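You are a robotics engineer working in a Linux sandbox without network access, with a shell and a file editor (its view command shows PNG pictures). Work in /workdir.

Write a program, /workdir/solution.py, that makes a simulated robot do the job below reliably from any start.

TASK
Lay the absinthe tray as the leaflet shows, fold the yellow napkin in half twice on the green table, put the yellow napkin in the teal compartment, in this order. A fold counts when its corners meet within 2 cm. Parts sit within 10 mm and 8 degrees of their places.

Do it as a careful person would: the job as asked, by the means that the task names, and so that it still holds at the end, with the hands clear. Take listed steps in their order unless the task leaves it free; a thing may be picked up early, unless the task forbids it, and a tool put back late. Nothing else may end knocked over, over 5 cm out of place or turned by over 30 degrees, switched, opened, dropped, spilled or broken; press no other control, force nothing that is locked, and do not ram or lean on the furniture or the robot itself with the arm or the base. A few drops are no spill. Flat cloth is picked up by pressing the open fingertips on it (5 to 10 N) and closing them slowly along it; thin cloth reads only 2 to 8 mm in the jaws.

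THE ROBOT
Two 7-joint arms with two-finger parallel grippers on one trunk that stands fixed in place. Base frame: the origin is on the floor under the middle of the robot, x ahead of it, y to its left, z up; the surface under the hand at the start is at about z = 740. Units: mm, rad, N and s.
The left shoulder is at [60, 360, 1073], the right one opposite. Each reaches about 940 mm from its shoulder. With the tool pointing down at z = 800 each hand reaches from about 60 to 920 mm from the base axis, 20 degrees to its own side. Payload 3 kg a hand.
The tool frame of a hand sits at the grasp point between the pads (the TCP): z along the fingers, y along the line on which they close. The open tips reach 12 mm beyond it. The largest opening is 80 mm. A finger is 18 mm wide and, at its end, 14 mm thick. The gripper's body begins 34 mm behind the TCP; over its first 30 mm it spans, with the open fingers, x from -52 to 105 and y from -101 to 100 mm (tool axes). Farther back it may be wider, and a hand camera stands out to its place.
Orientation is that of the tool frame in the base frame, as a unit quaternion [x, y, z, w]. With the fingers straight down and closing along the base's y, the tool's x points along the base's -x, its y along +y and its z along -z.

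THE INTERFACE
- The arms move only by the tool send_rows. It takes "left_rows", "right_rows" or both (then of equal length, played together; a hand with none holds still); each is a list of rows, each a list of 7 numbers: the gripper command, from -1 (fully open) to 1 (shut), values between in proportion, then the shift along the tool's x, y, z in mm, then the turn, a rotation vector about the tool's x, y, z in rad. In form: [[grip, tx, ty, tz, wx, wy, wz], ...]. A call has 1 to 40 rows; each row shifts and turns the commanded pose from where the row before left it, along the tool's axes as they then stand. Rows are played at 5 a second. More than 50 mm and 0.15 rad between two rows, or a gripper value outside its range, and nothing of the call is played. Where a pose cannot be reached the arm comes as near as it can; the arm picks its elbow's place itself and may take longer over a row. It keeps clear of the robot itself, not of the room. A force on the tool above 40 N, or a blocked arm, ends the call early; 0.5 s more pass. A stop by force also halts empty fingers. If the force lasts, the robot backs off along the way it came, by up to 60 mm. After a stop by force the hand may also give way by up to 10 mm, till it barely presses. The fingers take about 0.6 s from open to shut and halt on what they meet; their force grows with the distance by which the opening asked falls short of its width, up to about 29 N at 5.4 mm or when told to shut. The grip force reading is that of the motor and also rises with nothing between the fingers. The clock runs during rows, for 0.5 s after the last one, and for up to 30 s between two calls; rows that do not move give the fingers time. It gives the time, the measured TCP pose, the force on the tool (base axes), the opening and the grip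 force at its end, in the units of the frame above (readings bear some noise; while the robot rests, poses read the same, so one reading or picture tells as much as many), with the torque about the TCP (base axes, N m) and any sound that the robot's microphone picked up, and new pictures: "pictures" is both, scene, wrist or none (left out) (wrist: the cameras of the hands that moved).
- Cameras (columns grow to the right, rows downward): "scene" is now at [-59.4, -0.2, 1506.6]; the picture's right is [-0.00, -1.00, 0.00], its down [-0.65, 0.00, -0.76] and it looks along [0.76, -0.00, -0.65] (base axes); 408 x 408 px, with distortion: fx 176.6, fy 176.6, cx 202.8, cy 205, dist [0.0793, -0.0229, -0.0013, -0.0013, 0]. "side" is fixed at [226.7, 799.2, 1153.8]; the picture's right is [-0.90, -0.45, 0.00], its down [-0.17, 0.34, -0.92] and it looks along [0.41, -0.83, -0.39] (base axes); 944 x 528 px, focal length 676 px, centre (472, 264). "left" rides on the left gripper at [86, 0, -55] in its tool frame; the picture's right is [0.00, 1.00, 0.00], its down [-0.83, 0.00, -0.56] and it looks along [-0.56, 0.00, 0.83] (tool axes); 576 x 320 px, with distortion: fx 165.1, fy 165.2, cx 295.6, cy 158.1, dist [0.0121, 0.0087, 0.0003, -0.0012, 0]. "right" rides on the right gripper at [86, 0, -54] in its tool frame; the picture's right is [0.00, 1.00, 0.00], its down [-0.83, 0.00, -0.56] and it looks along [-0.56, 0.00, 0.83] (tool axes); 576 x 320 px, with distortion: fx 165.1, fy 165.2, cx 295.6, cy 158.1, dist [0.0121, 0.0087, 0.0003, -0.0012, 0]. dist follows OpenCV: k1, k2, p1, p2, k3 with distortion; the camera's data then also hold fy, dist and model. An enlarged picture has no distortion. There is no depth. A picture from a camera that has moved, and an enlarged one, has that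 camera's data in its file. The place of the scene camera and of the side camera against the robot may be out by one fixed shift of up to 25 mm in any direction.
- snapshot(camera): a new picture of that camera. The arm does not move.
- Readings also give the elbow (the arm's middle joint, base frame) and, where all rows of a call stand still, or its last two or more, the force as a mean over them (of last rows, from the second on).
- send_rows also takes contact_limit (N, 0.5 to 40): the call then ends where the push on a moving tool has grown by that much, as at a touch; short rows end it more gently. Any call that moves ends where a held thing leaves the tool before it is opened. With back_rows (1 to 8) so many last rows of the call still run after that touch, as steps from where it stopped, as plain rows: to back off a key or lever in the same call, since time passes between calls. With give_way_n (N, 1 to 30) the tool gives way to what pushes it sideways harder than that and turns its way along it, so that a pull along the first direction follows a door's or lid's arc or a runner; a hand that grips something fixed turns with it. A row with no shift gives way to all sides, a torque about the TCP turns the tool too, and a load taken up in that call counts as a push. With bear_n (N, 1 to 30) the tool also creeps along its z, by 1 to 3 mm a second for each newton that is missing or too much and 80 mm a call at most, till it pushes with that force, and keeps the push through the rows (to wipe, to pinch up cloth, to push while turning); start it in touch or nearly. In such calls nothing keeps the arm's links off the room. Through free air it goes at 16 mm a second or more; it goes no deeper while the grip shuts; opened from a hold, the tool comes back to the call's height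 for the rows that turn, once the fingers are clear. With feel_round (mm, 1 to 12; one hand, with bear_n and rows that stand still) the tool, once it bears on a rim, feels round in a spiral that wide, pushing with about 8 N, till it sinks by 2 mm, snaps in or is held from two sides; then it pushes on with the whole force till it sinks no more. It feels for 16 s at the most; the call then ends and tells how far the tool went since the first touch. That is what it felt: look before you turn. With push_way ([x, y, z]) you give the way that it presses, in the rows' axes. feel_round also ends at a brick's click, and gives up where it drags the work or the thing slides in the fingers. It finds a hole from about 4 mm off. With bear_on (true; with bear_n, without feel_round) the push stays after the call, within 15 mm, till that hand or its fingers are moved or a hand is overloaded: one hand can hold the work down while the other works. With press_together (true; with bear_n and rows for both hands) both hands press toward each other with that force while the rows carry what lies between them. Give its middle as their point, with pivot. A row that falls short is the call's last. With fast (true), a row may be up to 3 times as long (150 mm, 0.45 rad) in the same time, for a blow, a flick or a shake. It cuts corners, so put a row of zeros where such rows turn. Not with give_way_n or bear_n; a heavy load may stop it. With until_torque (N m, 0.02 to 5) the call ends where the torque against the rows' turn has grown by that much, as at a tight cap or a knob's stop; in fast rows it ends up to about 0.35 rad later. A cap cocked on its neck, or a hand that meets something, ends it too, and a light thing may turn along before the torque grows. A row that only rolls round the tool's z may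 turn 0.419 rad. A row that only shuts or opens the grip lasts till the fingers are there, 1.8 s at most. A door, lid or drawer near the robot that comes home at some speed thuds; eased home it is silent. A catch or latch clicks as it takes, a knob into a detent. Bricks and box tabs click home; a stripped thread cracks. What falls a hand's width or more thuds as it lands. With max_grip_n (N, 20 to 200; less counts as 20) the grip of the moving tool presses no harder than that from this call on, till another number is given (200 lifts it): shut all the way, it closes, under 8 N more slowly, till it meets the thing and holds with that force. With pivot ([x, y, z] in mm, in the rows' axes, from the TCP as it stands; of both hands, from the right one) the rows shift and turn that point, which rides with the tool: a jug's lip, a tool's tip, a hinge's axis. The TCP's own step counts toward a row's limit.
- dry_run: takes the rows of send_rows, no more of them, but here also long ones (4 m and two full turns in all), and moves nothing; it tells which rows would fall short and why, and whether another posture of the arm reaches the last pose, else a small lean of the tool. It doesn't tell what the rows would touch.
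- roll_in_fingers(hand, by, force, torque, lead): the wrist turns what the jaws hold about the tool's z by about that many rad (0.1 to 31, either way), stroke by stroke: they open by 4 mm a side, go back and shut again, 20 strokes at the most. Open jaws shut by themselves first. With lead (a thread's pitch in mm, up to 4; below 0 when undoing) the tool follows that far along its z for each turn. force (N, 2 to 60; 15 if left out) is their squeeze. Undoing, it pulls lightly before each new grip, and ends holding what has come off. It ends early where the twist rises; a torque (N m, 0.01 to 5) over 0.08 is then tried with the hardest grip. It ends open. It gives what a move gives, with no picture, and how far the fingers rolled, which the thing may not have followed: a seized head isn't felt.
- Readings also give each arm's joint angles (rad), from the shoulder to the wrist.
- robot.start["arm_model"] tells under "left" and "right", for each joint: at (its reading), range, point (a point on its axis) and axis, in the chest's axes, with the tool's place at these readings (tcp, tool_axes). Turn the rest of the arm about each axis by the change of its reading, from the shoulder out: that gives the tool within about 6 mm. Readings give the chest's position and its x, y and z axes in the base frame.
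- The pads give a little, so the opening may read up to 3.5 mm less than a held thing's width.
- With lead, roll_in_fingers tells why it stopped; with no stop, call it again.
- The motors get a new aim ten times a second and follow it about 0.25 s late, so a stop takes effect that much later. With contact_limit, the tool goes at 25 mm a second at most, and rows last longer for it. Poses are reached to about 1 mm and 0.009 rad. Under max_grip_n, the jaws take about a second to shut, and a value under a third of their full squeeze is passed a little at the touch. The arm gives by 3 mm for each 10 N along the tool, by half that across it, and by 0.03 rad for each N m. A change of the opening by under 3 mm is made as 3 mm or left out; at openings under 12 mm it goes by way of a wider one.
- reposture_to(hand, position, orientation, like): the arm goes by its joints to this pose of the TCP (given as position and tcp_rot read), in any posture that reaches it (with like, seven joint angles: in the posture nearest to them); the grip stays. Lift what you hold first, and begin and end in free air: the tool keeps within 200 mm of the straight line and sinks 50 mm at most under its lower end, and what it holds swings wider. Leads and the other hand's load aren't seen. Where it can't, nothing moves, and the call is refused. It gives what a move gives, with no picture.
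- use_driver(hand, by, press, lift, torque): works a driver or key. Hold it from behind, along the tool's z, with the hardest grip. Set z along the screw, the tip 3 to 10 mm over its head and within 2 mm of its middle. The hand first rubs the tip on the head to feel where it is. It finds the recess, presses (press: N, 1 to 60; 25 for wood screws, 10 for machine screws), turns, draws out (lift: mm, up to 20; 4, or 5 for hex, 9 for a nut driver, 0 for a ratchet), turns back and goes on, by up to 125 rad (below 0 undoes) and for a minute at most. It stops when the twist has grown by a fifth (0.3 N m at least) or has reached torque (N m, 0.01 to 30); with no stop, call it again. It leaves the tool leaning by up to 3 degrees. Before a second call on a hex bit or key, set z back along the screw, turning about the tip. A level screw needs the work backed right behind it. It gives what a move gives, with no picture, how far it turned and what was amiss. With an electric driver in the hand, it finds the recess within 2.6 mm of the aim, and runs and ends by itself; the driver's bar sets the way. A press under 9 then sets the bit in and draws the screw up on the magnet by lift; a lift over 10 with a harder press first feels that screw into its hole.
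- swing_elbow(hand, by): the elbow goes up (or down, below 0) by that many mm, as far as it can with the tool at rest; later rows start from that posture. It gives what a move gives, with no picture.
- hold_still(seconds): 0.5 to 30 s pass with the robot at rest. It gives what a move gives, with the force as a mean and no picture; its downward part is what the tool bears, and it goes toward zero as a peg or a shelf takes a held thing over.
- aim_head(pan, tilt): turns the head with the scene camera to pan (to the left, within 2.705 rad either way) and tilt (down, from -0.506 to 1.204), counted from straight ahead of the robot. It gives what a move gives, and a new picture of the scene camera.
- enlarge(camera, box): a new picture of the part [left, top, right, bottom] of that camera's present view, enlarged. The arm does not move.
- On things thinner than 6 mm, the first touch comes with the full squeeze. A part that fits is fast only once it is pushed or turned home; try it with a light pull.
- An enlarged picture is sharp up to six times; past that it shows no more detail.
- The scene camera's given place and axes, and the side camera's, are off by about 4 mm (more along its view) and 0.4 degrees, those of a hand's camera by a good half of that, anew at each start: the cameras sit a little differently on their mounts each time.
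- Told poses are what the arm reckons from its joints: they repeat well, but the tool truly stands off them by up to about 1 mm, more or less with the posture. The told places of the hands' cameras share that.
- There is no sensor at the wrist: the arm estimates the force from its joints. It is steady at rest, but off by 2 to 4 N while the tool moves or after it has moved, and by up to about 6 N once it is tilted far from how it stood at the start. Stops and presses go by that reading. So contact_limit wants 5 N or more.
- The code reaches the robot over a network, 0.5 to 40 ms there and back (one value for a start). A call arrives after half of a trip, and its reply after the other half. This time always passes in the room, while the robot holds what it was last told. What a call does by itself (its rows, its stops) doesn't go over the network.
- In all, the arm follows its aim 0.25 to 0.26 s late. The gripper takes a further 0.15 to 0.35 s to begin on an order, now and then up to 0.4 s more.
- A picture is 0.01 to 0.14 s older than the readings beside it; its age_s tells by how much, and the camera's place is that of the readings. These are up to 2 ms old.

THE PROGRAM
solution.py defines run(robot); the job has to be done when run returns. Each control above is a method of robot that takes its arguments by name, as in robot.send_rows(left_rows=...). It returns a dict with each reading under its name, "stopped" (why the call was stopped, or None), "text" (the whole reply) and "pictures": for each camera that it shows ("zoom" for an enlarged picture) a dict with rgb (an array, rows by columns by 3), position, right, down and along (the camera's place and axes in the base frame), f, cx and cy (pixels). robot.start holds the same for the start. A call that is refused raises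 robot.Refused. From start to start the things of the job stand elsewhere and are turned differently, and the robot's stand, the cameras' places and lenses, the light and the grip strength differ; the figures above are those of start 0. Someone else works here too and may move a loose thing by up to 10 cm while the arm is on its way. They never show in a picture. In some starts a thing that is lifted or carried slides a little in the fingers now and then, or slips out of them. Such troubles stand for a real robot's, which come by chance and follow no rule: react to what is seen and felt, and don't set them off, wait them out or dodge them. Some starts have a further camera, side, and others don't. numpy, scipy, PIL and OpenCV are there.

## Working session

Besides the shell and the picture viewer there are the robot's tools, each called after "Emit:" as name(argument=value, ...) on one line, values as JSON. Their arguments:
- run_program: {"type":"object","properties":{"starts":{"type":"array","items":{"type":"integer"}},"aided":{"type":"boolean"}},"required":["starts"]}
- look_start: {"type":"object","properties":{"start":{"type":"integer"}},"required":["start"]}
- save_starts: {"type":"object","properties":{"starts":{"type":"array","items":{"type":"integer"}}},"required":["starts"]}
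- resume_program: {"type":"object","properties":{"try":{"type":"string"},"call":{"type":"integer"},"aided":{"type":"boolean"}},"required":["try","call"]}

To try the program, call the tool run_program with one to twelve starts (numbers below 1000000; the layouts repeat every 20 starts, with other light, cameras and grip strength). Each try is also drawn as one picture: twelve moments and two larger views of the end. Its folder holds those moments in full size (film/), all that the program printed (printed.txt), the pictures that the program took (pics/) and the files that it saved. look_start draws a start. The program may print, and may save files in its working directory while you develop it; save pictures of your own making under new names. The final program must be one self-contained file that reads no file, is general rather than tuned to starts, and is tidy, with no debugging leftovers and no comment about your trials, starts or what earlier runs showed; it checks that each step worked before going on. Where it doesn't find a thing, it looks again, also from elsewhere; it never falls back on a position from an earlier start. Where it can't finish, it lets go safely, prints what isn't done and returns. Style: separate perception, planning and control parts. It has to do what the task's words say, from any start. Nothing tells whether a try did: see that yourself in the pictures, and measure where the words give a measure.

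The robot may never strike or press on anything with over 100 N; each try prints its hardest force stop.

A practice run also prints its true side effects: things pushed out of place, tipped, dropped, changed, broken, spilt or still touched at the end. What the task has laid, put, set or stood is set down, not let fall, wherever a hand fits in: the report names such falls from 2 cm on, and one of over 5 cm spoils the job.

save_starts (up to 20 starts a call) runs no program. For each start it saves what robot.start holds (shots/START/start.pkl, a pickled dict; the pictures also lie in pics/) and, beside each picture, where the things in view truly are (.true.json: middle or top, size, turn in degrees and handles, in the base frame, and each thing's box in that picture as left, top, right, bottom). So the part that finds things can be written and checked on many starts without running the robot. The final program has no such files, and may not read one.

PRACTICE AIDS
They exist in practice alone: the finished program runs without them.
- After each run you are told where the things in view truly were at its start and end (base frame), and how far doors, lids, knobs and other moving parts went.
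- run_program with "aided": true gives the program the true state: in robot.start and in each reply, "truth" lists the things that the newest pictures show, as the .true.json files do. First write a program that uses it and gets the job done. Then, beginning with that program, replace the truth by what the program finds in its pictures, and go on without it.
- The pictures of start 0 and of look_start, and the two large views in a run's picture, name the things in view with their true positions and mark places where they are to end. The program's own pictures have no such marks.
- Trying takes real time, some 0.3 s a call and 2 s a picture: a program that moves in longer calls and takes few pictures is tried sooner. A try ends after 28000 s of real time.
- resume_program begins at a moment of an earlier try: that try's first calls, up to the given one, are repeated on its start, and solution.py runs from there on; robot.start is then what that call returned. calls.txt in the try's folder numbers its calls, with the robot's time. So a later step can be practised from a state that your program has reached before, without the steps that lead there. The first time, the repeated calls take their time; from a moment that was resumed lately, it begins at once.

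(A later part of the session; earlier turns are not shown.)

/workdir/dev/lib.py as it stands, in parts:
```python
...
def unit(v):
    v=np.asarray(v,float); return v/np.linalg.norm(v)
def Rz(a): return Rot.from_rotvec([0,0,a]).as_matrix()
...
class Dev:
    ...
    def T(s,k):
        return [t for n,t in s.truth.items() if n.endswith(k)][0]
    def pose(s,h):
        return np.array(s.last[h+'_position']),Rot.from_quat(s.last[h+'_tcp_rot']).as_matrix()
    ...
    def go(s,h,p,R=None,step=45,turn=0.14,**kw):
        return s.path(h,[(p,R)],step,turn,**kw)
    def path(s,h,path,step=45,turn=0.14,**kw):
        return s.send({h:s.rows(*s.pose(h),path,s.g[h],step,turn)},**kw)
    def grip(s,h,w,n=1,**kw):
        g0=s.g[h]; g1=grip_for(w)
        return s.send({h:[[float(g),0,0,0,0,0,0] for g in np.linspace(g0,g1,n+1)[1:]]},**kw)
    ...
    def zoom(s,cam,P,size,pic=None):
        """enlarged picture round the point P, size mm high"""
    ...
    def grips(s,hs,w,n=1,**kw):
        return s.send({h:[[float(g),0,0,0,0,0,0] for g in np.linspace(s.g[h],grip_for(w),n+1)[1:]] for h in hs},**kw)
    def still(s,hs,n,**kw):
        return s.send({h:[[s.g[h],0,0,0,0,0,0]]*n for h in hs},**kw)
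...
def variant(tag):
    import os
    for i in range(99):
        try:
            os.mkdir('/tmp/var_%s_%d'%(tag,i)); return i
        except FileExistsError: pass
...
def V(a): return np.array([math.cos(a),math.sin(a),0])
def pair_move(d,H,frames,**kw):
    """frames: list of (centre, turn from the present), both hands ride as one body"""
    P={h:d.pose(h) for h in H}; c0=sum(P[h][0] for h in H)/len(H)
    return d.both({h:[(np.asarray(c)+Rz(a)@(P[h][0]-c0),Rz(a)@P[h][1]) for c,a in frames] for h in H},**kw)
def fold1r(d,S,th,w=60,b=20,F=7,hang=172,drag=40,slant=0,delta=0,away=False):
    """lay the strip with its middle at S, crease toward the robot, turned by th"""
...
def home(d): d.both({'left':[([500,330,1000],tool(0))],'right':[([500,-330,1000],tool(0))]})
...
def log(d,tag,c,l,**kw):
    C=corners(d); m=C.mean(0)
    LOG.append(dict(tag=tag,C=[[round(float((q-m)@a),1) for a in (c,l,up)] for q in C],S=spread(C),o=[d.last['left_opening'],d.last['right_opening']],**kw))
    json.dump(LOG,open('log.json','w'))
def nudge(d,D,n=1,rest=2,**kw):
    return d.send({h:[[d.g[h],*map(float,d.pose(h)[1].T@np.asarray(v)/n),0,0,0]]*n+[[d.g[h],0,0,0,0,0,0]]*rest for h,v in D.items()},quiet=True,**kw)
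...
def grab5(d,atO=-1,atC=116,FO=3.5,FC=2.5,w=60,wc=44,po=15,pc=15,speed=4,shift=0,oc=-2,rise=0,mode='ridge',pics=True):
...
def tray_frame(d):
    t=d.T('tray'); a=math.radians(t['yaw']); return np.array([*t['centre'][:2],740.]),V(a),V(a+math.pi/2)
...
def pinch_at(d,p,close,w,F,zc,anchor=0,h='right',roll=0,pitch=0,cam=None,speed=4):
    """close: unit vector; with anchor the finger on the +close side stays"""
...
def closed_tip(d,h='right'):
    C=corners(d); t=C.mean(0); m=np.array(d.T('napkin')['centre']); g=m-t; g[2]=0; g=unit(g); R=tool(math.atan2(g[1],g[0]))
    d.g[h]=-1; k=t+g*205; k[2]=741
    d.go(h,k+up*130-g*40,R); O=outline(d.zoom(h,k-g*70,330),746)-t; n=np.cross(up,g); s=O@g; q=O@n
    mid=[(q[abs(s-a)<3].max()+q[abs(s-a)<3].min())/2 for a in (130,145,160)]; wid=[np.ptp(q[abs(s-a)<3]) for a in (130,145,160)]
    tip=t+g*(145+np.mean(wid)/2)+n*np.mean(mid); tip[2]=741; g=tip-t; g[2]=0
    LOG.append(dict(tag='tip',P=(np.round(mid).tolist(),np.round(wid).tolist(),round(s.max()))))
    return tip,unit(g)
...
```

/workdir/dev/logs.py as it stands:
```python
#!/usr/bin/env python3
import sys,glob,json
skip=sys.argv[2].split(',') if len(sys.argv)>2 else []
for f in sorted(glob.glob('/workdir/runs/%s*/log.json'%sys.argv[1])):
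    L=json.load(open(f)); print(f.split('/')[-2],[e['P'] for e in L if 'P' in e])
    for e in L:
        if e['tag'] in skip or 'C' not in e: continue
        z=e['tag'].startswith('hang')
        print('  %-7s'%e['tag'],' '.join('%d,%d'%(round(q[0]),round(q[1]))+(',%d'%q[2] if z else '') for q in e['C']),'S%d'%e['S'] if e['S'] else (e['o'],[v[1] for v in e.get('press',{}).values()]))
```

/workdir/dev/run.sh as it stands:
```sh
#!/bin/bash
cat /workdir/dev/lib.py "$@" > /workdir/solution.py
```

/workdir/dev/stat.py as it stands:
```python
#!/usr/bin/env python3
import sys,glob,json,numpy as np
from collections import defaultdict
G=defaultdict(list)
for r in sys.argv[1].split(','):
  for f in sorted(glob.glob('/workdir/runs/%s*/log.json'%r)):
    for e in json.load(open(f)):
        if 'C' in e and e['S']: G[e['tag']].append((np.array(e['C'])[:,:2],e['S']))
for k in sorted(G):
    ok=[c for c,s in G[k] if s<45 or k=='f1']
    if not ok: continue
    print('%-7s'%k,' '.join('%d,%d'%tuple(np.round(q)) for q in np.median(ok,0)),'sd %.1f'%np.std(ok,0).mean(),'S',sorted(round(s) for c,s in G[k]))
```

```bash
cd /workdir; dev/stat.py 049; dev/logs.py 049 f1,shut,hang1,hang2,clamp,down,hang | sed 's/\[\[.*\]\], \[\[/[[/'
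```

```text
air     7,-4 -7,-4 -6,-3 4,6 sd 6.0 S [12, 17, 21, 33, 35, 36, 38, 55, 57, 58, 66, 98]
clamp   3,-4 -2,0 -3,5 2,0 sd 3.6 S [6, 10, 10, 11, 12, 15, 16, 16, 21, 22, 24, 28]
down    8,-3 -6,-1 -5,-3 4,7 sd 6.3 S [12, 16, 23, 33, 38, 39, 41, 51, 52, 54, 65, 88]
f1      154,-6 -149,1 -152,5 147,1 sd 0.8 S [304, 306, 306, 306, 306, 306, 307, 307, 308, 308, 308, 308]
free    7,-5 -4,0 -3,6 0,0 sd 2.8 S [9, 9, 14, 15, 16, 16, 17, 17, 17, 18, 19, 30]
hang    4,-6 -3,6 -2,0 2,0 sd 4.6 S [17, 19, 22, 28, 30, 31, 33, 38, 50, 78, 79, 86]
hang0   6,-7 -8,2 -5,8 6,-3 sd 1.5 S [16, 17, 17, 18, 18, 18, 19, 21, 22, 22, 23, 23]
hang1   8,-6 -6,1 -4,9 2,-4 sd 2.0 S [16, 16, 17, 18, 18, 18, 20, 20, 22, 23, 23, 23]
hang2   9,-7 -6,2 -3,9 2,-4 sd 2.0 S [14, 15, 18, 21, 21, 21, 22, 23, 23, 23, 24, 25]
lay0_110 7,3 -4,-7 -3,0 0,7 sd 1.9 S [15, 15, 16, 21]
lay0_60 5,-4 -3,-5 -2,3 0,5 sd 3.3 S [12, 13, 16, 31]
lay0_80 6,0 -4,-4 -2,0 0,5 sd 2.1 S [9, 12, 15, 25]
lay1_0  7,-7 -4,0 -3,7 0,0 sd 1.6 S [10, 16, 16, 17, 17, 18, 19, 22]
lay1_60 6,-3 -4,-6 -3,3 2,6 sd 2.7 S [10, 16, 17, 26]
lay2_0  7,-7 -4,1 -3,7 0,-1 sd 1.4 S [10, 14, 15, 16, 17, 18, 19, 19]
lay2_60 5,-3 -4,-5 -3,3 2,6 sd 2.7 S [8, 16, 16, 26]
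049_start104 [5, [[-8.0, -9.0, -9.0], [61.0, 82.0, 106.0], 113], [[752.3, 5.3], 2.6]]
  hang0   8,-9,0 -9,2,1 -7,9,0 8,-2,0 S23
  lay0_60 3,-7 -4,-2 1,5 0,3 S12
  lay1_60 2,-4 -2,-3 0,5 1,2 S9
  lay2_60 1,-4 -2,-2 0,5 1,1 S8
  free    1,-4 -2,-2 0,4 1,2 S8
  air     18,-1 -33,-14 5,-9 10,24 S57
049_start119 [11, [[-7.0, -8.0, -8.0], [64.0, 84.0, 105.0], 107], [[752.3, 4.4], 3.5]]
  hang0   5,-7,0 -6,2,2 -4,9,-1 4,-4,0 S17
  lay0_60 6,-5 -2,-6 -3,8 -1,3 S16
  lay1_60 7,-6 -4,-4 -3,7 -1,3 S16
  lay2_60 7,-6 -3,-4 -4,6 0,4 S16
  free    7,-6 -2,-5 -4,6 0,4 S16
  air     4,-9 0,-8 -6,10 2,6 S21
049_start19 [10, [[-8.0, -8.0, -9.0], [65.0, 87.0, 110.0], 108], [[752.6, 2.3], 4.1]]
  hang0   6,-10,0 -7,2,1 -5,9,0 6,-1,0 S21
  lay0_110 7,-5 -4,-6 -2,4 -1,7 S15
  lay1_0  7,-10 -4,1 -2,7 0,2 S19
  lay2_0  5,-9 -4,0 -1,8 0,0 S17
  free    5,-8 -4,1 -2,7 0,1 S17
  air     22,-9 -36,-7 6,2 9,14 S58
049_start24 [8, [[-1.0, -0.0, 1.0], [59.0, 79.0, 104.0], 105], [[751.5, 4.4], 4.3]]
  hang0   5,-8,0 -7,2,2 -3,7,0 5,-1,0 S16
  lay0_60 5,-2 -4,-5 -1,0 1,7 S12
  lay1_60 6,-2 -4,-7 -4,0 2,8 S17
  lay2_60 4,-3 -4,-6 -2,0 2,9 S16
  free    5,-3 -4,-6 -2,0 2,9 S17
  air     16,-2 -22,-4 4,-3 2,9 S37
049_start39 [2, [[2.0, 1.0, 4.0], [58.0, 76.0, 102.0], 104], [[751.8, 2.4], 3.4]]
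  hang0   10,-5,0 -9,2,3 -10,8,-1 9,-6,0 S23
  lay0_60 7,6 -3,-16 -6,-5 2,15 S30
  lay1_60 6,4 -4,-13 -5,-3 3,13 S26
  lay2_60 6,3 -4,-13 -5,-2 3,12 S25
  free    7,5 -4,-15 -6,-4 3,14 S30
  air     6,6 -12,-5 -7,-9 13,8 S35
049_start4 [9, [[-6.0, -6.0, -6.0], [66.0, 89.0, 114.0], 107], [[751.8, 0.8], 3.2]]
  hang0   6,-7,0 -8,3,1 -5,7,0 7,-3,0 S18
  lay0_80 7,-4 -4,-1 -3,3 -1,2 S12
  lay1_0  10,-9 -5,2 -4,9 0,-2 S22
  lay2_0  8,-7 -4,3 -4,8 1,-3 S19
  free    8,-8 -5,3 -4,8 1,-4 S19
  air     9,-20 -9,8 -4,9 4,3 S33
049_start44 [1, [[-2.0, -3.0, -3.0], [71.0, 93.0, 117.0], 108], [[752.3, 1.1], 3.5]]
  hang0   8,-7,0 -8,2,4 -7,10,-2 7,-5,0 S22
  lay0_110 5,3 -1,-10 -4,-3 0,10 S20
  lay1_0  7,-5 -2,-2 -5,6 0,0 S16
  lay2_0  7,-4 -2,-2 -5,8 0,-1 S17
  free    8,-4 -2,-2 -6,7 0,-1 S17
  air     10,-1 -6,-4 -7,-4 4,8 S17
049_start59 [7, [[-7.0, -6.0, -7.0], [65.0, 85.0, 110.0], 104], [[753.2, 3.5], 4.6]]
  hang0   9,-7,0 -9,5,1 -7,7,-1 8,-5,0 S21
  lay0_110 8,2 -4,-7 -3,3 0,3 S15
  lay1_0  8,-6 -5,1 -3,7 1,-2 S17
  lay2_0  8,-4 -4,1 -4,4 0,-2 S14
  free    8,-3 -5,1 -3,5 0,-2 S14
  air     24,-25 -25,-1 -22,-1 23,26 S54
049_start64 [4, [[-6.0, -6.0, -5.0], [63.0, 84.0, 110.0], 108], [[752.1, 1.6], 3.0]]
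  hang0   6,-5,0 -7,6,1 -4,5,-1 5,-5,0 S17
  lay0_110 7,4 -4,-7 -3,-4 1,7 S16
  lay1_0  6,1 -4,-2 -2,1 0,-1 S9
  lay2_0  5,-2 -3,0 -2,5 0,-4 S10
  free    5,-1 -4,0 -2,4 1,-4 S9
  air     3,-4 -7,1 0,-3 4,6 S11
049_start79 [6, [[-6.0, -7.0, -9.0], [63.0, 85.0, 110.0], 109], [[752.2, 2.2], 5.8]]
  hang0   5,-6,0 -8,3,1 -2,5,0 5,-2,0 S16
  lay0_80 5,2 -3,-7 -1,-3 0,8 S15
  lay1_0  9,-7 -4,0 -4,4 -1,3 S17
  lay2_0  7,-6 -4,2 -3,5 0,0 S15
  free    7,-6 -5,2 -3,5 0,0 S15
  air     44,-11 -18,9 -16,-7 -10,8 S65
049_start84 [0, [[-6.0, -6.0, -6.0], [65.0, 86.0, 110.0], 107], [[752.3, 5.5], 3.2]]
  hang0   5,-8,0 -8,2,1 -2,8,0 5,-2,0 S17
  lay0_80 7,1 -6,-12 -4,-1 2,12 S24
  lay1_0  4,-8 -3,-1 -1,7 0,2 S15
  lay2_0  4,-8 -3,-1 -1,8 0,1 S16
  free    4,-8 -3,-1 -1,8 0,1 S16
  air     40,-19 -56,-3 -16,-3 31,25 S97
049_start99 [3, [[-5.0, -5.0, -5.0], [65.0, 87.0, 113.0], 110], [[753.2, 2.4], 3.6]]
  hang0   6,-8,0 -8,4,1 -4,7,0 6,-3,-1 S19
  lay0_80 5,-2 -4,-2 -1,1 0,3 S8
  lay1_0  8,-8 -6,3 -3,7 1,-2 S18
  lay2_0  9,-8 -6,3 -3,7 0,-2 S19
  free    8,-8 -5,3 -3,7 0,-2 S18
  air     7,-10 -3,24 -6,-8 2,-6 S35
```

```bash
cd /workdir; cat >> dev/lib.py <<'E'
def lay7(d,ho,hc,c,l,K,head,y0=45):
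    """lay fold 2 with the closed corner at K, pointing along head"""
    H=('left','right'); m=sum(d.pose(h)[0] for h in H)/2; m[2]=755.5
    pair_move(d,H,[(m-c*20+up*175,0)],step=15); d.still(H,2); nudge(d,{ho:-l*12,hc:l*12},12,rest=0,contact_limit=5)
    c2=V(head+math.pi/4); l2=V(head-math.pi/4); turn=head+math.pi/4-math.atan2(c[1],c[0])
    e=np.r_[K[:2],755.5]-l2*80; m2=e-c2*95+l2*y0*.5
    pt=lambda x,y,z: m2+c2*x+l2*y+up*z
    a=pt(-115,y0*.5,185); b=m-c*20+up*185
    pair_move(d,H,[(b+(a-b)*t,turn*t) for t in (.25,.5,.75,1)],step=20,turn=0.07); d.still(H,3); log(d,'hang0',c2,l2)
    pair_move(d,H,[(pt(*q),0) for q in ((-115,y0*.5,140),(-105,y0*.5,130),(-10,0,55),(50,-y0*.3,8),(95,-y0*.5,8))],step=15,quiet=True)
    m=sum(d.pose(h)[0] for h in H)/2
    d.grips(H,30,2); pair_move(d,H,[(m+up*60,0)],quiet=True); home(d); log(d,'free',c2,l2); d.zoom('scene',m-c2*75-up*12,230)
    return c2,l2
def drag2(d,g,wall,u,end,lift,L=120,h='right'):
    """wall: point on the entry wall's outer face; u: direction of crossing; end: last place of the TCP"""
    from scipy.interpolate import CubicSpline
    p,R0=d.pose(h); z=754
    P=np.array([p[:2],(wall-u*20)[:2],(wall+u*70)[:2],end[:2]]); s=np.r_[0,np.cumsum(np.linalg.norm(np.diff(P,axis=0),axis=1))]
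    Q=CubicSpline(s,P,bc_type='natural')(np.linspace(0,s[-1],int(s[-1]/10)))
    tail=p[:2]-g[:2]*L; a0=a=math.atan2(g[1],g[0]); path=[]
    for i,q in enumerate(Q[1:]):
        w=unit(q-tail); tail=q-w*L; a+=(math.atan2(w[1],w[0])-a+math.pi)%(2*math.pi)-math.pi
        t=(q-wall[:2])@u[:2]; left=np.linalg.norm(q-Q[-1])
        zz=z+min(6+8*i,np.interp(t,[-90,-45,30,90],[6,35,max(35,lift),lift]),np.interp(left,[0,70],[14,max(lift,30)]))
        path.append((np.r_[q,zz],Rz(a-a0)@R0,t))
    for k,(lo,hi) in enumerate([(-999,0),(0,110),(110,999)]):
        d.path(h,[q[:2] for q in path if lo<=q[2]<hi],step=30,quiet=True); log(d,'drag%d'%k,V(a+math.pi/4),V(a-math.pi/4)); d.zoom('scene',d.pose(h)[0]-V(a)*60,300)
    e=d.pose(h)[0]; d.grip(h,40,2); d.go(h,e+up*70); home(d); log(d,'in',V(a+math.pi/4),V(a-math.pi/4)); d.zoom('scene',e-V(a)*70,260)
E
cat > dev/e34.py <<'E'
def run(robot):
    d=Dev(robot); d.zoom('scene',[650,-150,740],700); H=('left','right')
    v=variant('e34'); P=dict(rise=25,wc=46,FC=3,atC=128,atO=3,FO=7,oc=-1)
    front=d.T('table')['top'][0]-350
    fold1r(d,[front+165,0],math.radians(-45),away=True); home(d)
    log(d,'f1',V(math.pi/4),V(-math.pi/4),P=v)
    o,ex,ey=tray_frame(d); cc=o-ey*66; ob=math.radians([0,25][v%2]); u=Rz(ob)@ex
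    wall=cc-u*107/math.cos(ob)
    c,l=lay7(d,*grab5(d,pics=False,**P),wall-u*170,math.atan2(u[1],u[0]))
    tip,g=closed_tip(d); n=np.cross(up,g)
    P=pinch_at(d,tip-g*30,n,80,3,753,cam=-g); log(d,'clamp',c,l,P=P)
    drag2(d,g,wall,u,cc+u*(78 if ob==0 else 85),[20,45,75][v%3])
E
dev/run.sh dev/e34.py
```

```text
(no output)
```

Emit:
run_program(starts=[4,24,44,64,84,104,124,144,164,184,204,224], aided=true)

```text
start 4: the program ran to its end; ended at 126 s after 68 calls; force stops 1, the hardest at 40 N; side effects: none; picture: runs/050_start4/film.png
truly, at the start (base frame, mm): walnut serving tray middle [656.0, -367.0, 751.0], turned -104.0 degrees; corked water carafe middle [804.0, 340.0, 794.0], turned -155.0 degrees; green-rimmed saucer middle [481.0, 226.0, 749.0], turned 16.0 degrees; absinthe glass middle [694.0, 286.0, 803.0], turned -21.0 degrees; slotted spoon middle [551.0, 387.0, 760.0], turned 178.0 degrees; sugar cube middle [593.0, 309.0, 748.0], turned 170.0 degrees; yellow napkin middle [616.0, 4.0, 740.0], its own corners [[453.0, 154.0, 741.0], [466.0, -148.0, 741.0], [770.0, -140.0, 741.0], [756.0, 162.0, 741.0]], 100% lying open; green table top [770.0, 0.0, 740.0], turned -90.0 degrees; teal compartment top [592.0, -351.0, 746.0], turned -104.0 degrees; spoon rest middle [570.0, 386.0, 749.0], turned -92.0 degrees; leaflet middle [883.0, 65.0, 873.0], turned -88.0 degrees
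truly, at the end (base frame, mm): walnut serving tray middle [656.0, -367.0, 751.0], turned -104.0 degrees; corked water carafe middle [804.0, 340.0, 794.0], turned -155.0 degrees; green-rimmed saucer middle [481.0, 226.0, 749.0], turned 16.0 degrees; absinthe glass middle [694.0, 286.0, 803.0], turned -21.0 degrees; slotted spoon middle [551.0, 387.0, 760.0], turned 178.0 degrees; sugar cube middle [593.0, 309.0, 748.0], turned 170.0 degrees; yellow napkin middle [607.0, -353.0, 755.0], its own corners [[594.0, -249.0, 747.0], [576.0, -260.0, 748.0], [581.0, -257.0, 747.0], [575.0, -270.0, 747.0]], 24% lying open; green table top [770.0, 0.0, 740.0], turned -90.0 degrees; teal compartment top [592.0, -351.0, 746.0], turned -104.0 degrees; spoon rest middle [570.0, 386.0, 749.0], turned -92.0 degrees

start 24: the program ran to its end; ended at 121 s after 67 calls; force stops 0; side effects: none; picture: runs/050_start24/film.png
truly, at the start (base frame, mm): walnut serving tray middle [656.0, -367.0, 751.0], turned -104.0 degrees; corked water carafe middle [804.0, 340.0, 794.0], turned -155.0 degrees; green-rimmed saucer middle [481.0, 226.0, 749.0], turned 16.0 degrees; absinthe glass middle [694.0, 286.0, 803.0], turned -21.0 degrees; slotted spoon middle [551.0, 387.0, 760.0], turned 178.0 degrees; sugar cube middle [593.0, 308.0, 748.0], turned 170.0 degrees; yellow napkin middle [616.0, 4.0, 740.0], its own corners [[453.0, 154.0, 741.0], [466.0, -148.0, 741.0], [770.0, -141.0, 741.0], [756.0, 162.0, 741.0]], 100% lying open; green table top [770.0, 0.0, 740.0], turned -90.0 degrees; teal compartment top [591.0, -351.0, 746.0], turned -104.0 degrees; spoon rest middle [570.0, 386.0, 749.0], turned -92.0 degrees; leaflet middle [883.0, 65.0, 873.0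], turned -88.0 degrees
truly, at the end (base frame, mm): walnut serving tray middle [656.0, -367.0, 751.0], turned -104.0 degrees; corked water carafe middle [804.0, 340.0, 794.0], turned -155.0 degrees; green-rimmed saucer middle [481.0, 226.0, 749.0], turned 16.0 degrees; absinthe glass middle [694.0, 286.0, 803.0], turned -21.0 degrees; slotted spoon middle [551.0, 387.0, 760.0], turned 178.0 degrees; sugar cube middle [593.0, 308.0, 748.0], turned 170.0 degrees; yellow napkin middle [592.0, -360.0, 755.0], its own corners [[570.0, -254.0, 747.0], [557.0, -269.0, 749.0], [556.0, -270.0, 748.0], [555.0, -275.0, 747.0]], 25% lying open; green table top [770.0, 0.0, 740.0], turned -90.0 degrees; teal compartment top [591.0, -351.0, 746.0], turned -104.0 degrees; spoon rest middle [570.0, 386.0, 749.0], turned -92.0 degrees

start 44: the program ran to its end; ended at 149 s after 68 calls; force stops 1, the hardest at 40 N; side effects: none; picture: runs/050_start44/film.png
truly, at the start (base frame, mm): walnut serving tray middle [656.0, -367.0, 751.0], turned -104.0 degrees; corked water carafe middle [804.0, 340.0, 794.0], turned -155.0 degrees; green-rimmed saucer middle [481.0, 226.0, 749.0], turned 16.0 degrees; absinthe glass middle [694.0, 286.0, 803.0], turned -21.0 degrees; slotted spoon middle [551.0, 387.0, 760.0], turned 178.0 degrees; sugar cube middle [593.0, 308.0, 748.0], turned 170.0 degrees; yellow napkin middle [616.0, 4.0, 740.0], its own corners [[453.0, 154.0, 741.0], [466.0, -148.0, 741.0], [770.0, -141.0, 741.0], [756.0, 162.0, 741.0]], 100% lying open; green table top [770.0, 0.0, 740.0], turned -90.0 degrees; teal compartment top [591.0, -351.0, 746.0], turned -104.0 degrees; spoon rest middle [570.0, 386.0, 749.0], turned -92.0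 degrees
truly, at the end (base frame, mm): walnut serving tray middle [656.0, -367.0, 751.0], turned -104.0 degrees; corked water carafe middle [804.0, 340.0, 794.0], turned -155.0 degrees; green-rimmed saucer middle [481.0, 226.0, 749.0], turned 16.0 degrees; absinthe glass middle [694.0, 286.0, 803.0], turned -21.0 degrees; slotted spoon middle [551.0, 387.0, 760.0], turned 178.0 degrees; sugar cube middle [593.0, 308.0, 748.0], turned 170.0 degrees; yellow napkin middle [596.0, -356.0, 757.0], its own corners [[613.0, -256.0, 747.0], [594.0, -255.0, 749.0], [594.0, -258.0, 748.0], [591.0, -271.0, 747.0]], 24% lying open; green table top [770.0, 0.0, 740.0], turned -90.0 degrees; teal compartment top [591.0, -351.0, 746.0], turned -104.0 degrees; spoon rest middle [570.0, 386.0, 749.0], turned -92.0 degrees

start 64: the program ran to its end; ended at 120 s after 67 calls; force stops 0; side effects: none; picture: runs/050_start64/film.png
truly, at the start (base frame, mm): walnut serving tray middle [656.0, -367.0, 751.0], turned -104.0 degrees; corked water carafe middle [804.0, 340.0, 794.0], turned -155.0 degrees; green-rimmed saucer middle [481.0, 226.0, 749.0], turned 16.0 degrees; absinthe glass middle [694.0, 286.0, 803.0], turned -21.0 degrees; slotted spoon middle [551.0, 387.0, 760.0], turned 178.0 degrees; sugar cube middle [593.0, 308.0, 748.0], turned 170.0 degrees; yellow napkin middle [616.0, 4.0, 740.0], its own corners [[453.0, 154.0, 741.0], [466.0, -148.0, 741.0], [770.0, -141.0, 741.0], [756.0, 162.0, 741.0]], 100% lying open; green table top [770.0, 0.0, 740.0], turned -90.0 degrees; teal compartment top [591.0, -351.0, 746.0], turned -104.0 degrees; spoon rest middle [570.0, 386.0, 749.0], turned -92.0 degrees; leaflet middle [883.0, 65.0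, 873.0], turned -88.0 degrees
truly, at the end (base frame, mm): walnut serving tray middle [656.0, -367.0, 751.0], turned -104.0 degrees; corked water carafe middle [804.0, 340.0, 794.0], turned -155.0 degrees; green-rimmed saucer middle [481.0, 226.0, 749.0], turned 16.0 degrees; absinthe glass middle [694.0, 286.0, 803.0], turned -21.0 degrees; slotted spoon middle [551.0, 387.0, 760.0], turned 178.0 degrees; sugar cube middle [593.0, 308.0, 748.0], turned 170.0 degrees; yellow napkin middle [597.0, -352.0, 752.0], its own corners [[635.0, -257.0, 764.0], [617.0, -254.0, 753.0], [618.0, -256.0, 752.0], [618.0, -258.0, 751.0]], 27% lying open; green table top [770.0, 0.0, 740.0], turned -90.0 degrees; teal compartment top [591.0, -351.0, 746.0], turned -104.0 degrees; spoon rest middle [570.0, 386.0, 749.0], turned -92.0 degrees

start 84: the program ran to its end; ended at 118 s after 68 calls; force stops 0; side effects: none; picture: runs/050_start84/film.png
truly, at the start (base frame, mm): walnut serving tray middle [656.0, -367.0, 751.0], turned -104.0 degrees; corked water carafe middle [804.0, 340.0, 794.0], turned -155.0 degrees; green-rimmed saucer middle [481.0, 226.0, 749.0], turned 16.0 degrees; absinthe glass middle [694.0, 286.0, 803.0], turned -21.0 degrees; slotted spoon middle [551.0, 387.0, 760.0], turned 178.0 degrees; sugar cube middle [593.0, 308.0, 748.0], turned 170.0 degrees; yellow napkin middle [616.0, 4.0, 740.0], its own corners [[453.0, 154.0, 741.0], [466.0, -148.0, 741.0], [770.0, -141.0, 741.0], [756.0, 162.0, 741.0]], 100% lying open; green table top [770.0, 0.0, 740.0], turned -90.0 degrees; teal compartment top [591.0, -351.0, 746.0], turned -104.0 degrees; spoon rest middle [570.0, 386.0, 749.0], turned -92.0 degrees; leaflet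 middle [883.0, 65.0, 873.0], turned -88.0 degrees
truly, at the end (base frame, mm): walnut serving tray middle [656.0, -367.0, 751.0], turned -104.0 degrees; corked water carafe middle [804.0, 340.0, 794.0], turned -155.0 degrees; green-rimmed saucer middle [481.0, 226.0, 749.0], turned 16.0 degrees; absinthe glass middle [694.0, 286.0, 803.0], turned -21.0 degrees; slotted spoon middle [551.0, 387.0, 760.0], turned 178.0 degrees; sugar cube middle [593.0, 308.0, 748.0], turned 170.0 degrees; yellow napkin middle [582.0, -357.0, 752.0], its own corners [[552.0, -255.0, 747.0], [538.0, -269.0, 749.0], [536.0, -272.0, 748.0], [543.0, -267.0, 748.0]], 26% lying open; green table top [770.0, 0.0, 740.0], turned -90.0 degrees; teal compartment top [591.0, -351.0, 746.0], turned -104.0 degrees; spoon rest middle [570.0, 386.0, 749.0], turned -92.0 degrees

start 104: the program ran to its end; ended at 127 s after 68 calls; force stops 1, the hardest at 40 N; side effects: none; picture: runs/050_start104/film.png
truly, at the start (base frame, mm): walnut serving tray middle [656.0, -367.0, 751.0], turned -104.0 degrees; corked water carafe middle [804.0, 340.0, 794.0], turned -155.0 degrees; green-rimmed saucer middle [481.0, 226.0, 749.0], turned 16.0 degrees; absinthe glass middle [694.0, 286.0, 803.0], turned -21.0 degrees; slotted spoon middle [551.0, 387.0, 760.0], turned 178.0 degrees; sugar cube middle [593.0, 308.0, 748.0], turned 170.0 degrees; yellow napkin middle [616.0, 4.0, 740.0], its own corners [[453.0, 154.0, 741.0], [466.0, -148.0, 741.0], [770.0, -141.0, 741.0], [756.0, 162.0, 741.0]], 100% lying open; green table top [770.0, 0.0, 740.0], turned -90.0 degrees; teal compartment top [591.0, -351.0, 746.0], turned -104.0 degrees; leaflet middle [883.0,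 65.0, 873.0], turned -88.0 degrees; spoon rest middle [570.0, 386.0, 749.0], turned -92.0 degrees
truly, at the end (base frame, mm): walnut serving tray middle [656.0, -367.0, 751.0], turned -104.0 degrees; corked water carafe middle [804.0, 340.0, 794.0], turned -155.0 degrees; green-rimmed saucer middle [481.0, 226.0, 749.0], turned 16.0 degrees; absinthe glass middle [694.0, 286.0, 803.0], turned -21.0 degrees; slotted spoon middle [551.0, 387.0, 760.0], turned 178.0 degrees; sugar cube middle [593.0, 308.0, 748.0], turned 170.0 degrees; yellow napkin middle [596.0, -351.0, 753.0], its own corners [[578.0, -251.0, 747.0], [579.0, -249.0, 749.0], [576.0, -252.0, 747.0], [570.0, -263.0, 748.0]], 27% lying open; green table top [770.0, 0.0, 740.0], turned -90.0 degrees; teal compartment top [591.0, -351.0, 746.0], turned -104.0 degrees; spoon rest middle [570.0, 386.0, 749.0], turned -92.0 degrees

start 124: the program ran to its end; ended at 120 s after 68 calls; force stops 1, the hardest at 40 N; side effects: none; picture: runs/050_start124/film.png
truly, at the start (base frame, mm): walnut serving tray middle [656.0, -367.0, 751.0], turned -104.0 degrees; corked water carafe middle [804.0, 340.0, 794.0], turned -155.0 degrees; green-rimmed saucer middle [481.0, 226.0, 749.0], turned 16.0 degrees; absinthe glass middle [694.0, 286.0, 803.0], turned -21.0 degrees; slotted spoon middle [551.0, 387.0, 760.0], turned 178.0 degrees; sugar cube middle [593.0, 308.0, 748.0], turned 170.0 degrees; yellow napkin middle [616.0, 4.0, 740.0], its own corners [[453.0, 154.0, 741.0], [466.0, -148.0, 741.0], [770.0, -141.0, 741.0], [756.0, 162.0, 741.0]], 100% lying open; green table top [770.0, 0.0, 740.0], turned -90.0 degrees; teal compartment top [591.0, -351.0, 746.0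], turned -104.0 degrees; spoon rest middle [570.0, 386.0, 749.0], turned -92.0 degrees
truly, at the end (base frame, mm): walnut serving tray middle [656.0, -367.0, 751.0], turned -104.0 degrees; corked water carafe middle [804.0, 340.0, 794.0], turned -155.0 degrees; green-rimmed saucer middle [481.0, 226.0, 749.0], turned 16.0 degrees; absinthe glass middle [694.0, 286.0, 803.0], turned -21.0 degrees; slotted spoon middle [551.0, 387.0, 760.0], turned 178.0 degrees; sugar cube middle [593.0, 308.0, 748.0], turned 170.0 degrees; yellow napkin middle [595.0, -342.0, 751.0], its own corners [[620.0, -246.0, 770.0], [603.0, -246.0, 767.0], [605.0, -246.0, 766.0], [610.0, -248.0, 766.0]], 26% lying open; green table top [770.0, 0.0, 740.0], turned -90.0 degrees; teal compartment top [591.0, -351.0, 746.0], turned -104.0 degrees; spoon rest middle [570.0, 386.0, 749.0], turned -92.0 degrees

start 144: the program ran to its end; ended at 113 s after 68 calls; force stops 1, the hardest at 40 N; side effects: none; picture: runs/050_start144/film.png
truly, at the start (base frame, mm): walnut serving tray middle [656.0, -367.0, 751.0], turned -104.0 degrees; corked water carafe middle [804.0, 340.0, 794.0], turned -155.0 degrees; green-rimmed saucer middle [481.0, 226.0, 749.0], turned 16.0 degrees; absinthe glass middle [694.0, 286.0, 803.0], turned -21.0 degrees; slotted spoon middle [551.0, 387.0, 760.0], turned 178.0 degrees; sugar cube middle [593.0, 308.0, 748.0], turned 170.0 degrees; yellow napkin middle [616.0, 4.0, 740.0], its own corners [[453.0, 154.0, 741.0], [466.0, -148.0, 741.0], [770.0, -141.0, 741.0], [756.0, 162.0, 741.0]], 100% lying open; green table top [770.0, 0.0, 740.0], turned -90.0 degrees; teal compartment top [591.0, -351.0, 746.0], turned -104.0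 degrees; spoon rest middle [570.0, 386.0, 749.0], turned -92.0 degrees; leaflet middle [883.0, 65.0, 873.0], turned -88.0 degrees
truly, at the end (base frame, mm): walnut serving tray middle [656.0, -367.0, 751.0], turned -104.0 degrees; corked water carafe middle [804.0, 340.0, 794.0], turned -155.0 degrees; green-rimmed saucer middle [481.0, 226.0, 749.0], turned 16.0 degrees; absinthe glass middle [694.0, 286.0, 803.0], turned -21.0 degrees; slotted spoon middle [551.0, 387.0, 760.0], turned 178.0 degrees; sugar cube middle [593.0, 308.0, 748.0], turned 170.0 degrees; yellow napkin middle [598.0, -352.0, 751.0], its own corners [[604.0, -250.0, 756.0], [592.0, -252.0, 753.0], [591.0, -252.0, 752.0], [591.0, -255.0, 750.0]], 27% lying open; green table top [770.0, 0.0, 740.0], turned -90.0 degrees; teal compartment top [591.0, -351.0, 746.0], turned -104.0 degrees; spoon rest middle [570.0, 386.0, 749.0], turned -92.0 degrees

start 164: the program ran to its end; ended at 120 s after 68 calls; force stops 1, the hardest at 40 N; side effects: none; picture: runs/050_start164/film.png
truly, at the start (base frame, mm): walnut serving tray middle [656.0, -367.0, 751.0], turned -104.0 degrees; corked water carafe middle [804.0, 340.0, 794.0], turned -155.0 degrees; green-rimmed saucer middle [481.0, 226.0, 749.0], turned 16.0 degrees; absinthe glass middle [694.0, 286.0, 803.0], turned -21.0 degrees; slotted spoon middle [551.0, 387.0, 760.0], turned 178.0 degrees; sugar cube middle [593.0, 308.0, 748.0], turned 170.0 degrees; yellow napkin middle [616.0, 4.0, 740.0], its own corners [[453.0, 154.0, 741.0], [466.0, -148.0, 741.0], [770.0, -141.0, 741.0], [756.0, 162.0, 741.0]], 100% lying open; green table top [770.0, 0.0, 740.0], turned -90.0 degrees; teal compartment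 top [591.0, -351.0, 746.0], turned -104.0 degrees; spoon rest middle [570.0, 386.0, 749.0], turned -92.0 degrees
truly, at the end (base frame, mm): walnut serving tray middle [656.0, -367.0, 751.0], turned -104.0 degrees; corked water carafe middle [804.0, 340.0, 794.0], turned -155.0 degrees; green-rimmed saucer middle [481.0, 226.0, 749.0], turned 16.0 degrees; absinthe glass middle [694.0, 286.0, 803.0], turned -21.0 degrees; slotted spoon middle [551.0, 387.0, 760.0], turned 178.0 degrees; sugar cube middle [593.0, 308.0, 748.0], turned 170.0 degrees; yellow napkin middle [596.0, -336.0, 751.0], its own corners [[624.0, -242.0, 774.0], [612.0, -242.0, 773.0], [611.0, -244.0, 771.0], [612.0, -246.0, 768.0]], 27% lying open; green table top [770.0, 0.0, 740.0], turned -90.0 degrees; teal compartment top [591.0, -351.0, 746.0], turned -104.0 degrees; spoon rest middle [570.0, 386.0, 749.0], turned -92.0 degrees

start 184: the program ran to its end; ended at 125 s after 68 calls; force stops 1, the hardest at 40 N; side effects: none; picture: runs/050_start184/film.png
truly, at the start (base frame, mm): walnut serving tray middle [656.0, -367.0, 751.0], turned -104.0 degrees; corked water carafe middle [804.0, 340.0, 794.0], turned -155.0 degrees; green-rimmed saucer middle [481.0, 226.0, 749.0], turned 16.0 degrees; absinthe glass middle [694.0, 286.0, 803.0], turned -21.0 degrees; slotted spoon middle [551.0, 387.0, 760.0], turned 178.0 degrees; sugar cube middle [593.0, 308.0, 748.0], turned 170.0 degrees; yellow napkin middle [616.0, 4.0, 740.0], its own corners [[453.0, 154.0, 741.0], [466.0, -148.0, 741.0], [770.0, -141.0, 741.0], [756.0, 162.0, 741.0]], 100% lying open; green table top [770.0, 0.0, 740.0], turned -90.0 degrees; teal compartment top [591.0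, -351.0, 746.0], turned -104.0 degrees; spoon rest middle [570.0, 386.0, 749.0], turned -92.0 degrees
truly, at the end (base frame, mm): walnut serving tray middle [656.0, -367.0, 751.0], turned -104.0 degrees; corked water carafe middle [804.0, 340.0, 794.0], turned -155.0 degrees; green-rimmed saucer middle [481.0, 226.0, 749.0], turned 16.0 degrees; absinthe glass middle [694.0, 286.0, 803.0], turned -21.0 degrees; slotted spoon middle [551.0, 387.0, 760.0], turned 178.0 degrees; sugar cube middle [593.0, 308.0, 748.0], turned 170.0 degrees; yellow napkin middle [591.0, -348.0, 753.0], its own corners [[621.0, -252.0, 767.0], [598.0, -249.0, 753.0], [597.0, -249.0, 752.0], [603.0, -253.0, 752.0]], 26% lying open; green table top [770.0, 0.0, 740.0], turned -90.0 degrees; teal compartment top [591.0, -351.0, 746.0], turned -104.0 degrees; spoon rest middle [570.0, 386.0, 749.0], turned -92.0 degrees

start 204: the program ran to its end; ended at 118 s after 68 calls; force stops 1, the hardest at 40 N; side effects: none; picture: runs/050_start204/film.png
truly, at the start (base frame, mm): walnut serving tray middle [656.0, -367.0, 751.0], turned -104.0 degrees; corked water carafe middle [804.0, 340.0, 794.0], turned -155.0 degrees; green-rimmed saucer middle [481.0, 226.0, 749.0], turned 16.0 degrees; absinthe glass middle [694.0, 286.0, 803.0], turned -21.0 degrees; slotted spoon middle [551.0, 387.0, 760.0], turned 178.0 degrees; sugar cube middle [593.0, 308.0, 748.0], turned 170.0 degrees; yellow napkin middle [616.0, 4.0, 740.0], its own corners [[453.0, 154.0, 741.0], [466.0, -148.0, 741.0], [770.0, -141.0, 741.0], [756.0, 162.0, 741.0]], 100% lying open; green table top [770.0, 0.0, 740.0], turned -90.0 degrees; teal compartment top [591.0, -351.0, 746.0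], turned -104.0 degrees; spoon rest middle [570.0, 386.0, 749.0], turned -92.0 degrees; leaflet middle [883.0, 65.0, 873.0], turned -88.0 degrees
truly, at the end (base frame, mm): walnut serving tray middle [656.0, -367.0, 751.0], turned -104.0 degrees; corked water carafe middle [804.0, 340.0, 794.0], turned -155.0 degrees; green-rimmed saucer middle [481.0, 226.0, 749.0], turned 16.0 degrees; absinthe glass middle [694.0, 286.0, 803.0], turned -21.0 degrees; slotted spoon middle [551.0, 387.0, 760.0], turned 178.0 degrees; sugar cube middle [593.0, 308.0, 748.0], turned 170.0 degrees; yellow napkin middle [594.0, -361.0, 751.0], its own corners [[579.0, -254.0, 747.0], [571.0, -266.0, 749.0], [571.0, -267.0, 748.0], [574.0, -265.0, 748.0]], 27% lying open; green table top [770.0, 0.0, 740.0], turned -90.0 degrees; teal compartment top [591.0, -351.0, 746.0], turned -104.0 degrees; spoon rest middle [570.0, 386.0, 749.0], turned -92.0 degrees

start 224: the program ran to its end; ended at 129 s after 68 calls; force stops 1, the hardest at 40 N; side effects: none; picture: runs/050_start224/film.png
truly, at the start (base frame, mm): walnut serving tray middle [656.0, -367.0, 751.0], turned -104.0 degrees; corked water carafe middle [804.0, 340.0, 794.0], turned -155.0 degrees; green-rimmed saucer middle [481.0, 226.0, 749.0], turned 16.0 degrees; absinthe glass middle [694.0, 286.0, 803.0], turned -21.0 degrees; slotted spoon middle [551.0, 387.0, 760.0], turned 178.0 degrees; sugar cube middle [593.0, 309.0, 748.0], turned 170.0 degrees; yellow napkin middle [616.0, 4.0, 740.0], its own corners [[453.0, 154.0, 741.0], [466.0, -148.0, 741.0], [770.0, -140.0, 741.0], [756.0, 162.0, 741.0]], 100% lying open; green table top [770.0, 0.0, 740.0], turned -90.0 degrees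; teal compartment top [592.0, -351.0, 746.0], turned -104.0 degrees; spoon rest middle [570.0, 386.0, 749.0], turned -92.0 degrees; leaflet middle [883.0, 65.0, 873.0], turned -88.0 degrees
truly, at the end (base frame, mm): walnut serving tray middle [656.0, -367.0, 751.0], turned -104.0 degrees; corked water carafe middle [804.0, 340.0, 794.0], turned -155.0 degrees; green-rimmed saucer middle [481.0, 226.0, 749.0], turned 16.0 degrees; absinthe glass middle [694.0, 286.0, 803.0], turned -21.0 degrees; slotted spoon middle [551.0, 387.0, 760.0], turned 178.0 degrees; sugar cube middle [593.0, 309.0, 748.0], turned 170.0 degrees; yellow napkin middle [592.0, -355.0, 752.0], its own corners [[625.0, -255.0, 763.0], [609.0, -259.0, 753.0], [605.0, -259.0, 751.0], [610.0, -259.0, 751.0]], 27% lying open; green table top [770.0, 0.0, 740.0], turned -90.0 degrees; teal compartment top [592.0, -351.0, 746.0], turned -104.0 degrees; spoon rest middle [570.0, 386.0, 749.0], turned -92.0 degrees
```

```bash
cd /workdir; dev/stat.py 050; dev/logs.py 050 f1,shut,hang0,drag0 | sed 's/\[\[.*\]\], \[\[/[[/'; SL=-1 PACK=1 ASP=1 python3 dev/mont.py 050 6 280
```

```text
clamp   3,-5 -3,0 -2,2 0,3 sd 2.1 S [8, 9, 9, 10, 10, 11, 12, 14, 14, 15, 15, 18]
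drag0   4,-6 -3,1 -3,3 1,3 sd 2.3 S [9, 10, 11, 11, 11, 12, 14, 14, 15, 16, 17, 20]
drag1   4,-12 -2,4 -2,4 1,4 sd 2.5 S [12, 13, 14, 15, 16, 19, 20, 21, 24, 24, 26, 26]
drag2   5,-12 -3,4 -2,4 1,4 sd 2.7 S [14, 16, 16, 17, 17, 23, 23, 24, 25, 27, 28, 29]
f1      154,-6 -149,1 -152,4 147,2 sd 0.8 S [306, 306, 306, 306, 306, 306, 306, 307, 307, 307, 308, 308]
free    5,-2 -3,-4 -2,2 0,4 sd 2.0 S [9, 10, 10, 10, 11, 11, 12, 12, 13, 16, 18, 18]
hang0   6,-7 -8,2 -4,7 6,-3 sd 1.6 S [15, 16, 16, 16, 17, 17, 18, 19, 20, 21, 21, 23]
in      4,-12 -2,3 -2,4 1,4 sd 2.7 S [14, 15, 15, 17, 17, 21, 23, 24, 26, 27, 28, 28]
050_start104 [5, [[2.0, 3.0, 3.0], [175.0, 139.0, 108.0], 197], [[752.5, 5.8], 2.4]]
  free    4,4 -2,-9 -2,-4 0,9 S18
  clamp   2,1 0,-6 -2,-4 0,9 S14
  drag1   0,0 2,-6 0,-3 -2,9 S16
  drag2   0,-3 0,-6 0,-3 0,12 S17
  in      0,-4 0,-6 -1,-2 1,11 S16
050_start124 [10, [[-1.0, -3.0, -3.0], [178.0, 149.0, 120.0], 207], [[753.0, 2.7], 2.5]]
  free    6,-4 -4,0 -3,2 1,3 S11
  clamp   5,-7 -4,4 -2,3 2,1 S14
  drag1   4,-8 -3,5 -2,3 2,1 S15
  drag2   5,-9 -4,5 -2,3 1,0 S17
  in      5,-9 -4,5 -3,4 2,0 S17
050_start144 [3, [[2.0, 0.0, -0.0], [170.0, 141.0, 112.0], 207], [[751.8, 2.0], 2.5]]
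  free    7,-2 -3,-1 -3,-1 -1,4 S10
  clamp   5,-6 -3,2 -2,1 0,3 S11
  drag1   6,-6 -3,2 -2,1 -1,4 S12
  drag2   8,-6 -4,1 -4,2 0,4 S15
  in      6,-7 -2,1 -3,2 -1,4 S15
050_start164 [0, [[-2.0, -4.0, -7.0], [173.0, 144.0, 118.0], 201], [[752.4, 3.4], 3.4]]
  free    3,-5 -3,-4 -2,3 1,6 S11
  clamp   4,-6 -3,-2 -2,3 1,6 S11
  drag1   2,-8 -2,1 -2,3 1,4 S12
  drag2   3,-9 -2,2 -1,4 1,4 S13
  in      4,-9 -3,2 -2,3 1,4 S14
050_start184 [4, [[0.0, -1.0, -2.0], [174.0, 143.0, 114.0], 210], [[752.5, 1.6], 3.1]]
  free    7,-6 -5,-3 -4,6 2,3 S16
  clamp   5,-9 -3,2 -5,6 3,1 S18
  drag1   4,-16 -2,6 -5,8 3,3 S25
  drag2   9,-14 -4,5 -6,6 2,3 S29
  in      10,-13 -5,5 -6,6 1,3 S28
050_start204 [1, [[-0.0, -0.0, -2.0], [170.0, 139.0, 108.0], 206], [[752.0, 4.3], 3.0]]
  free    7,-1 -3,-5 -3,2 -1,4 S11
  clamp   2,-5 0,0 -2,2 0,3 S7
  drag1   1,-9 -2,3 0,5 2,1 S14
  drag2   0,-11 -2,4 0,5 2,1 S15
  in      -1,-10 -1,4 0,5 1,2 S15
050_start224 [2, [[-1.0, -1.0, -0.0], [171.0, 141.0, 111.0], 210], [[752.6, 2.0], 3.0]]
  free    4,-6 -2,-2 -2,5 1,2 S13
  clamp   2,-9 0,3 -2,5 1,1 S14
  drag1   2,-16 0,4 -2,8 0,4 S23
  drag2   5,-12 -1,3 -3,6 0,3 S23
  in      4,-12 -1,3 -3,7 0,2 S23
050_start24 [11, [[-2.0, -3.0, -2.0], [167.0, 136.0, 103.0], 205], [[751.9, 2.9], 3.5]]
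  free    5,-2 -2,-4 -3,1 0,5 S9
  clamp   3,-4 0,0 -3,1 0,4 S8
  drag1   4,-15 -1,4 -2,5 0,6 S21
  drag2   1,-17 0,4 -1,4 0,8 S25
  in      1,-17 -1,3 -1,4 1,9 S25
050_start4 [9, [[-1.0, -1.0, 3.0], [169.0, 132.0, 95.0], 208], [[752.0, 1.5], 2.9]]
  free    4,1 -4,-7 -2,-4 2,9 S17
  clamp   3,-1 -5,-4 -2,-3 3,8 S14
  drag1   5,-14 -3,4 -2,-1 0,11 S25
  drag2   5,-16 -4,4 -2,-1 0,12 S28
  in      5,-15 -4,4 -2,-1 1,13 S28
050_start44 [8, [[-2.0, -1.0, 0.0], [166.0, 127.0, 91.0], 207], [[752.2, 5.7], 3.8]]
  free    5,-2 -6,-1 -2,-2 3,5 S11
  clamp   3,-3 -5,0 -2,-1 4,5 S10
  drag1   5,-14 -5,2 -2,3 3,10 S23
  drag2   5,-16 -6,2 -3,3 5,11 S26
  in      4,-15 -6,1 -4,2 6,12 S26
050_start64 [6, [[-2.0, -2.0, -3.0], [174.0, 142.0, 112.0], 210], [[752.2, -0.3], 3.4]]
  free    5,-4 -4,-2 0,3 -2,3 S10
  clamp   3,-7 -2,2 0,3 -1,2 S10
  drag1   4,-14 -4,4 -1,5 0,5 S20
  drag2   8,-12 -4,4 -3,4 -1,4 S23
  in      8,-11 -4,3 -2,3 -1,4 S21
050_start84 [7, [[-0.0, -2.0, -1.0], [172.0, 141.0, 110.0], 208], [[752.2, 4.0], 3.4]]
  free    5,-1 -2,-6 -2,2 -1,4 S10
  clamp   3,-4 0,-2 -2,3 0,4 S8
  drag1   5,-11 -3,3 -4,6 2,1 S19
  drag2   2,-14 -2,6 -2,8 2,0 S23
  in      2,-14 -2,5 -2,9 1,1 S23
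(1680, 560)
```

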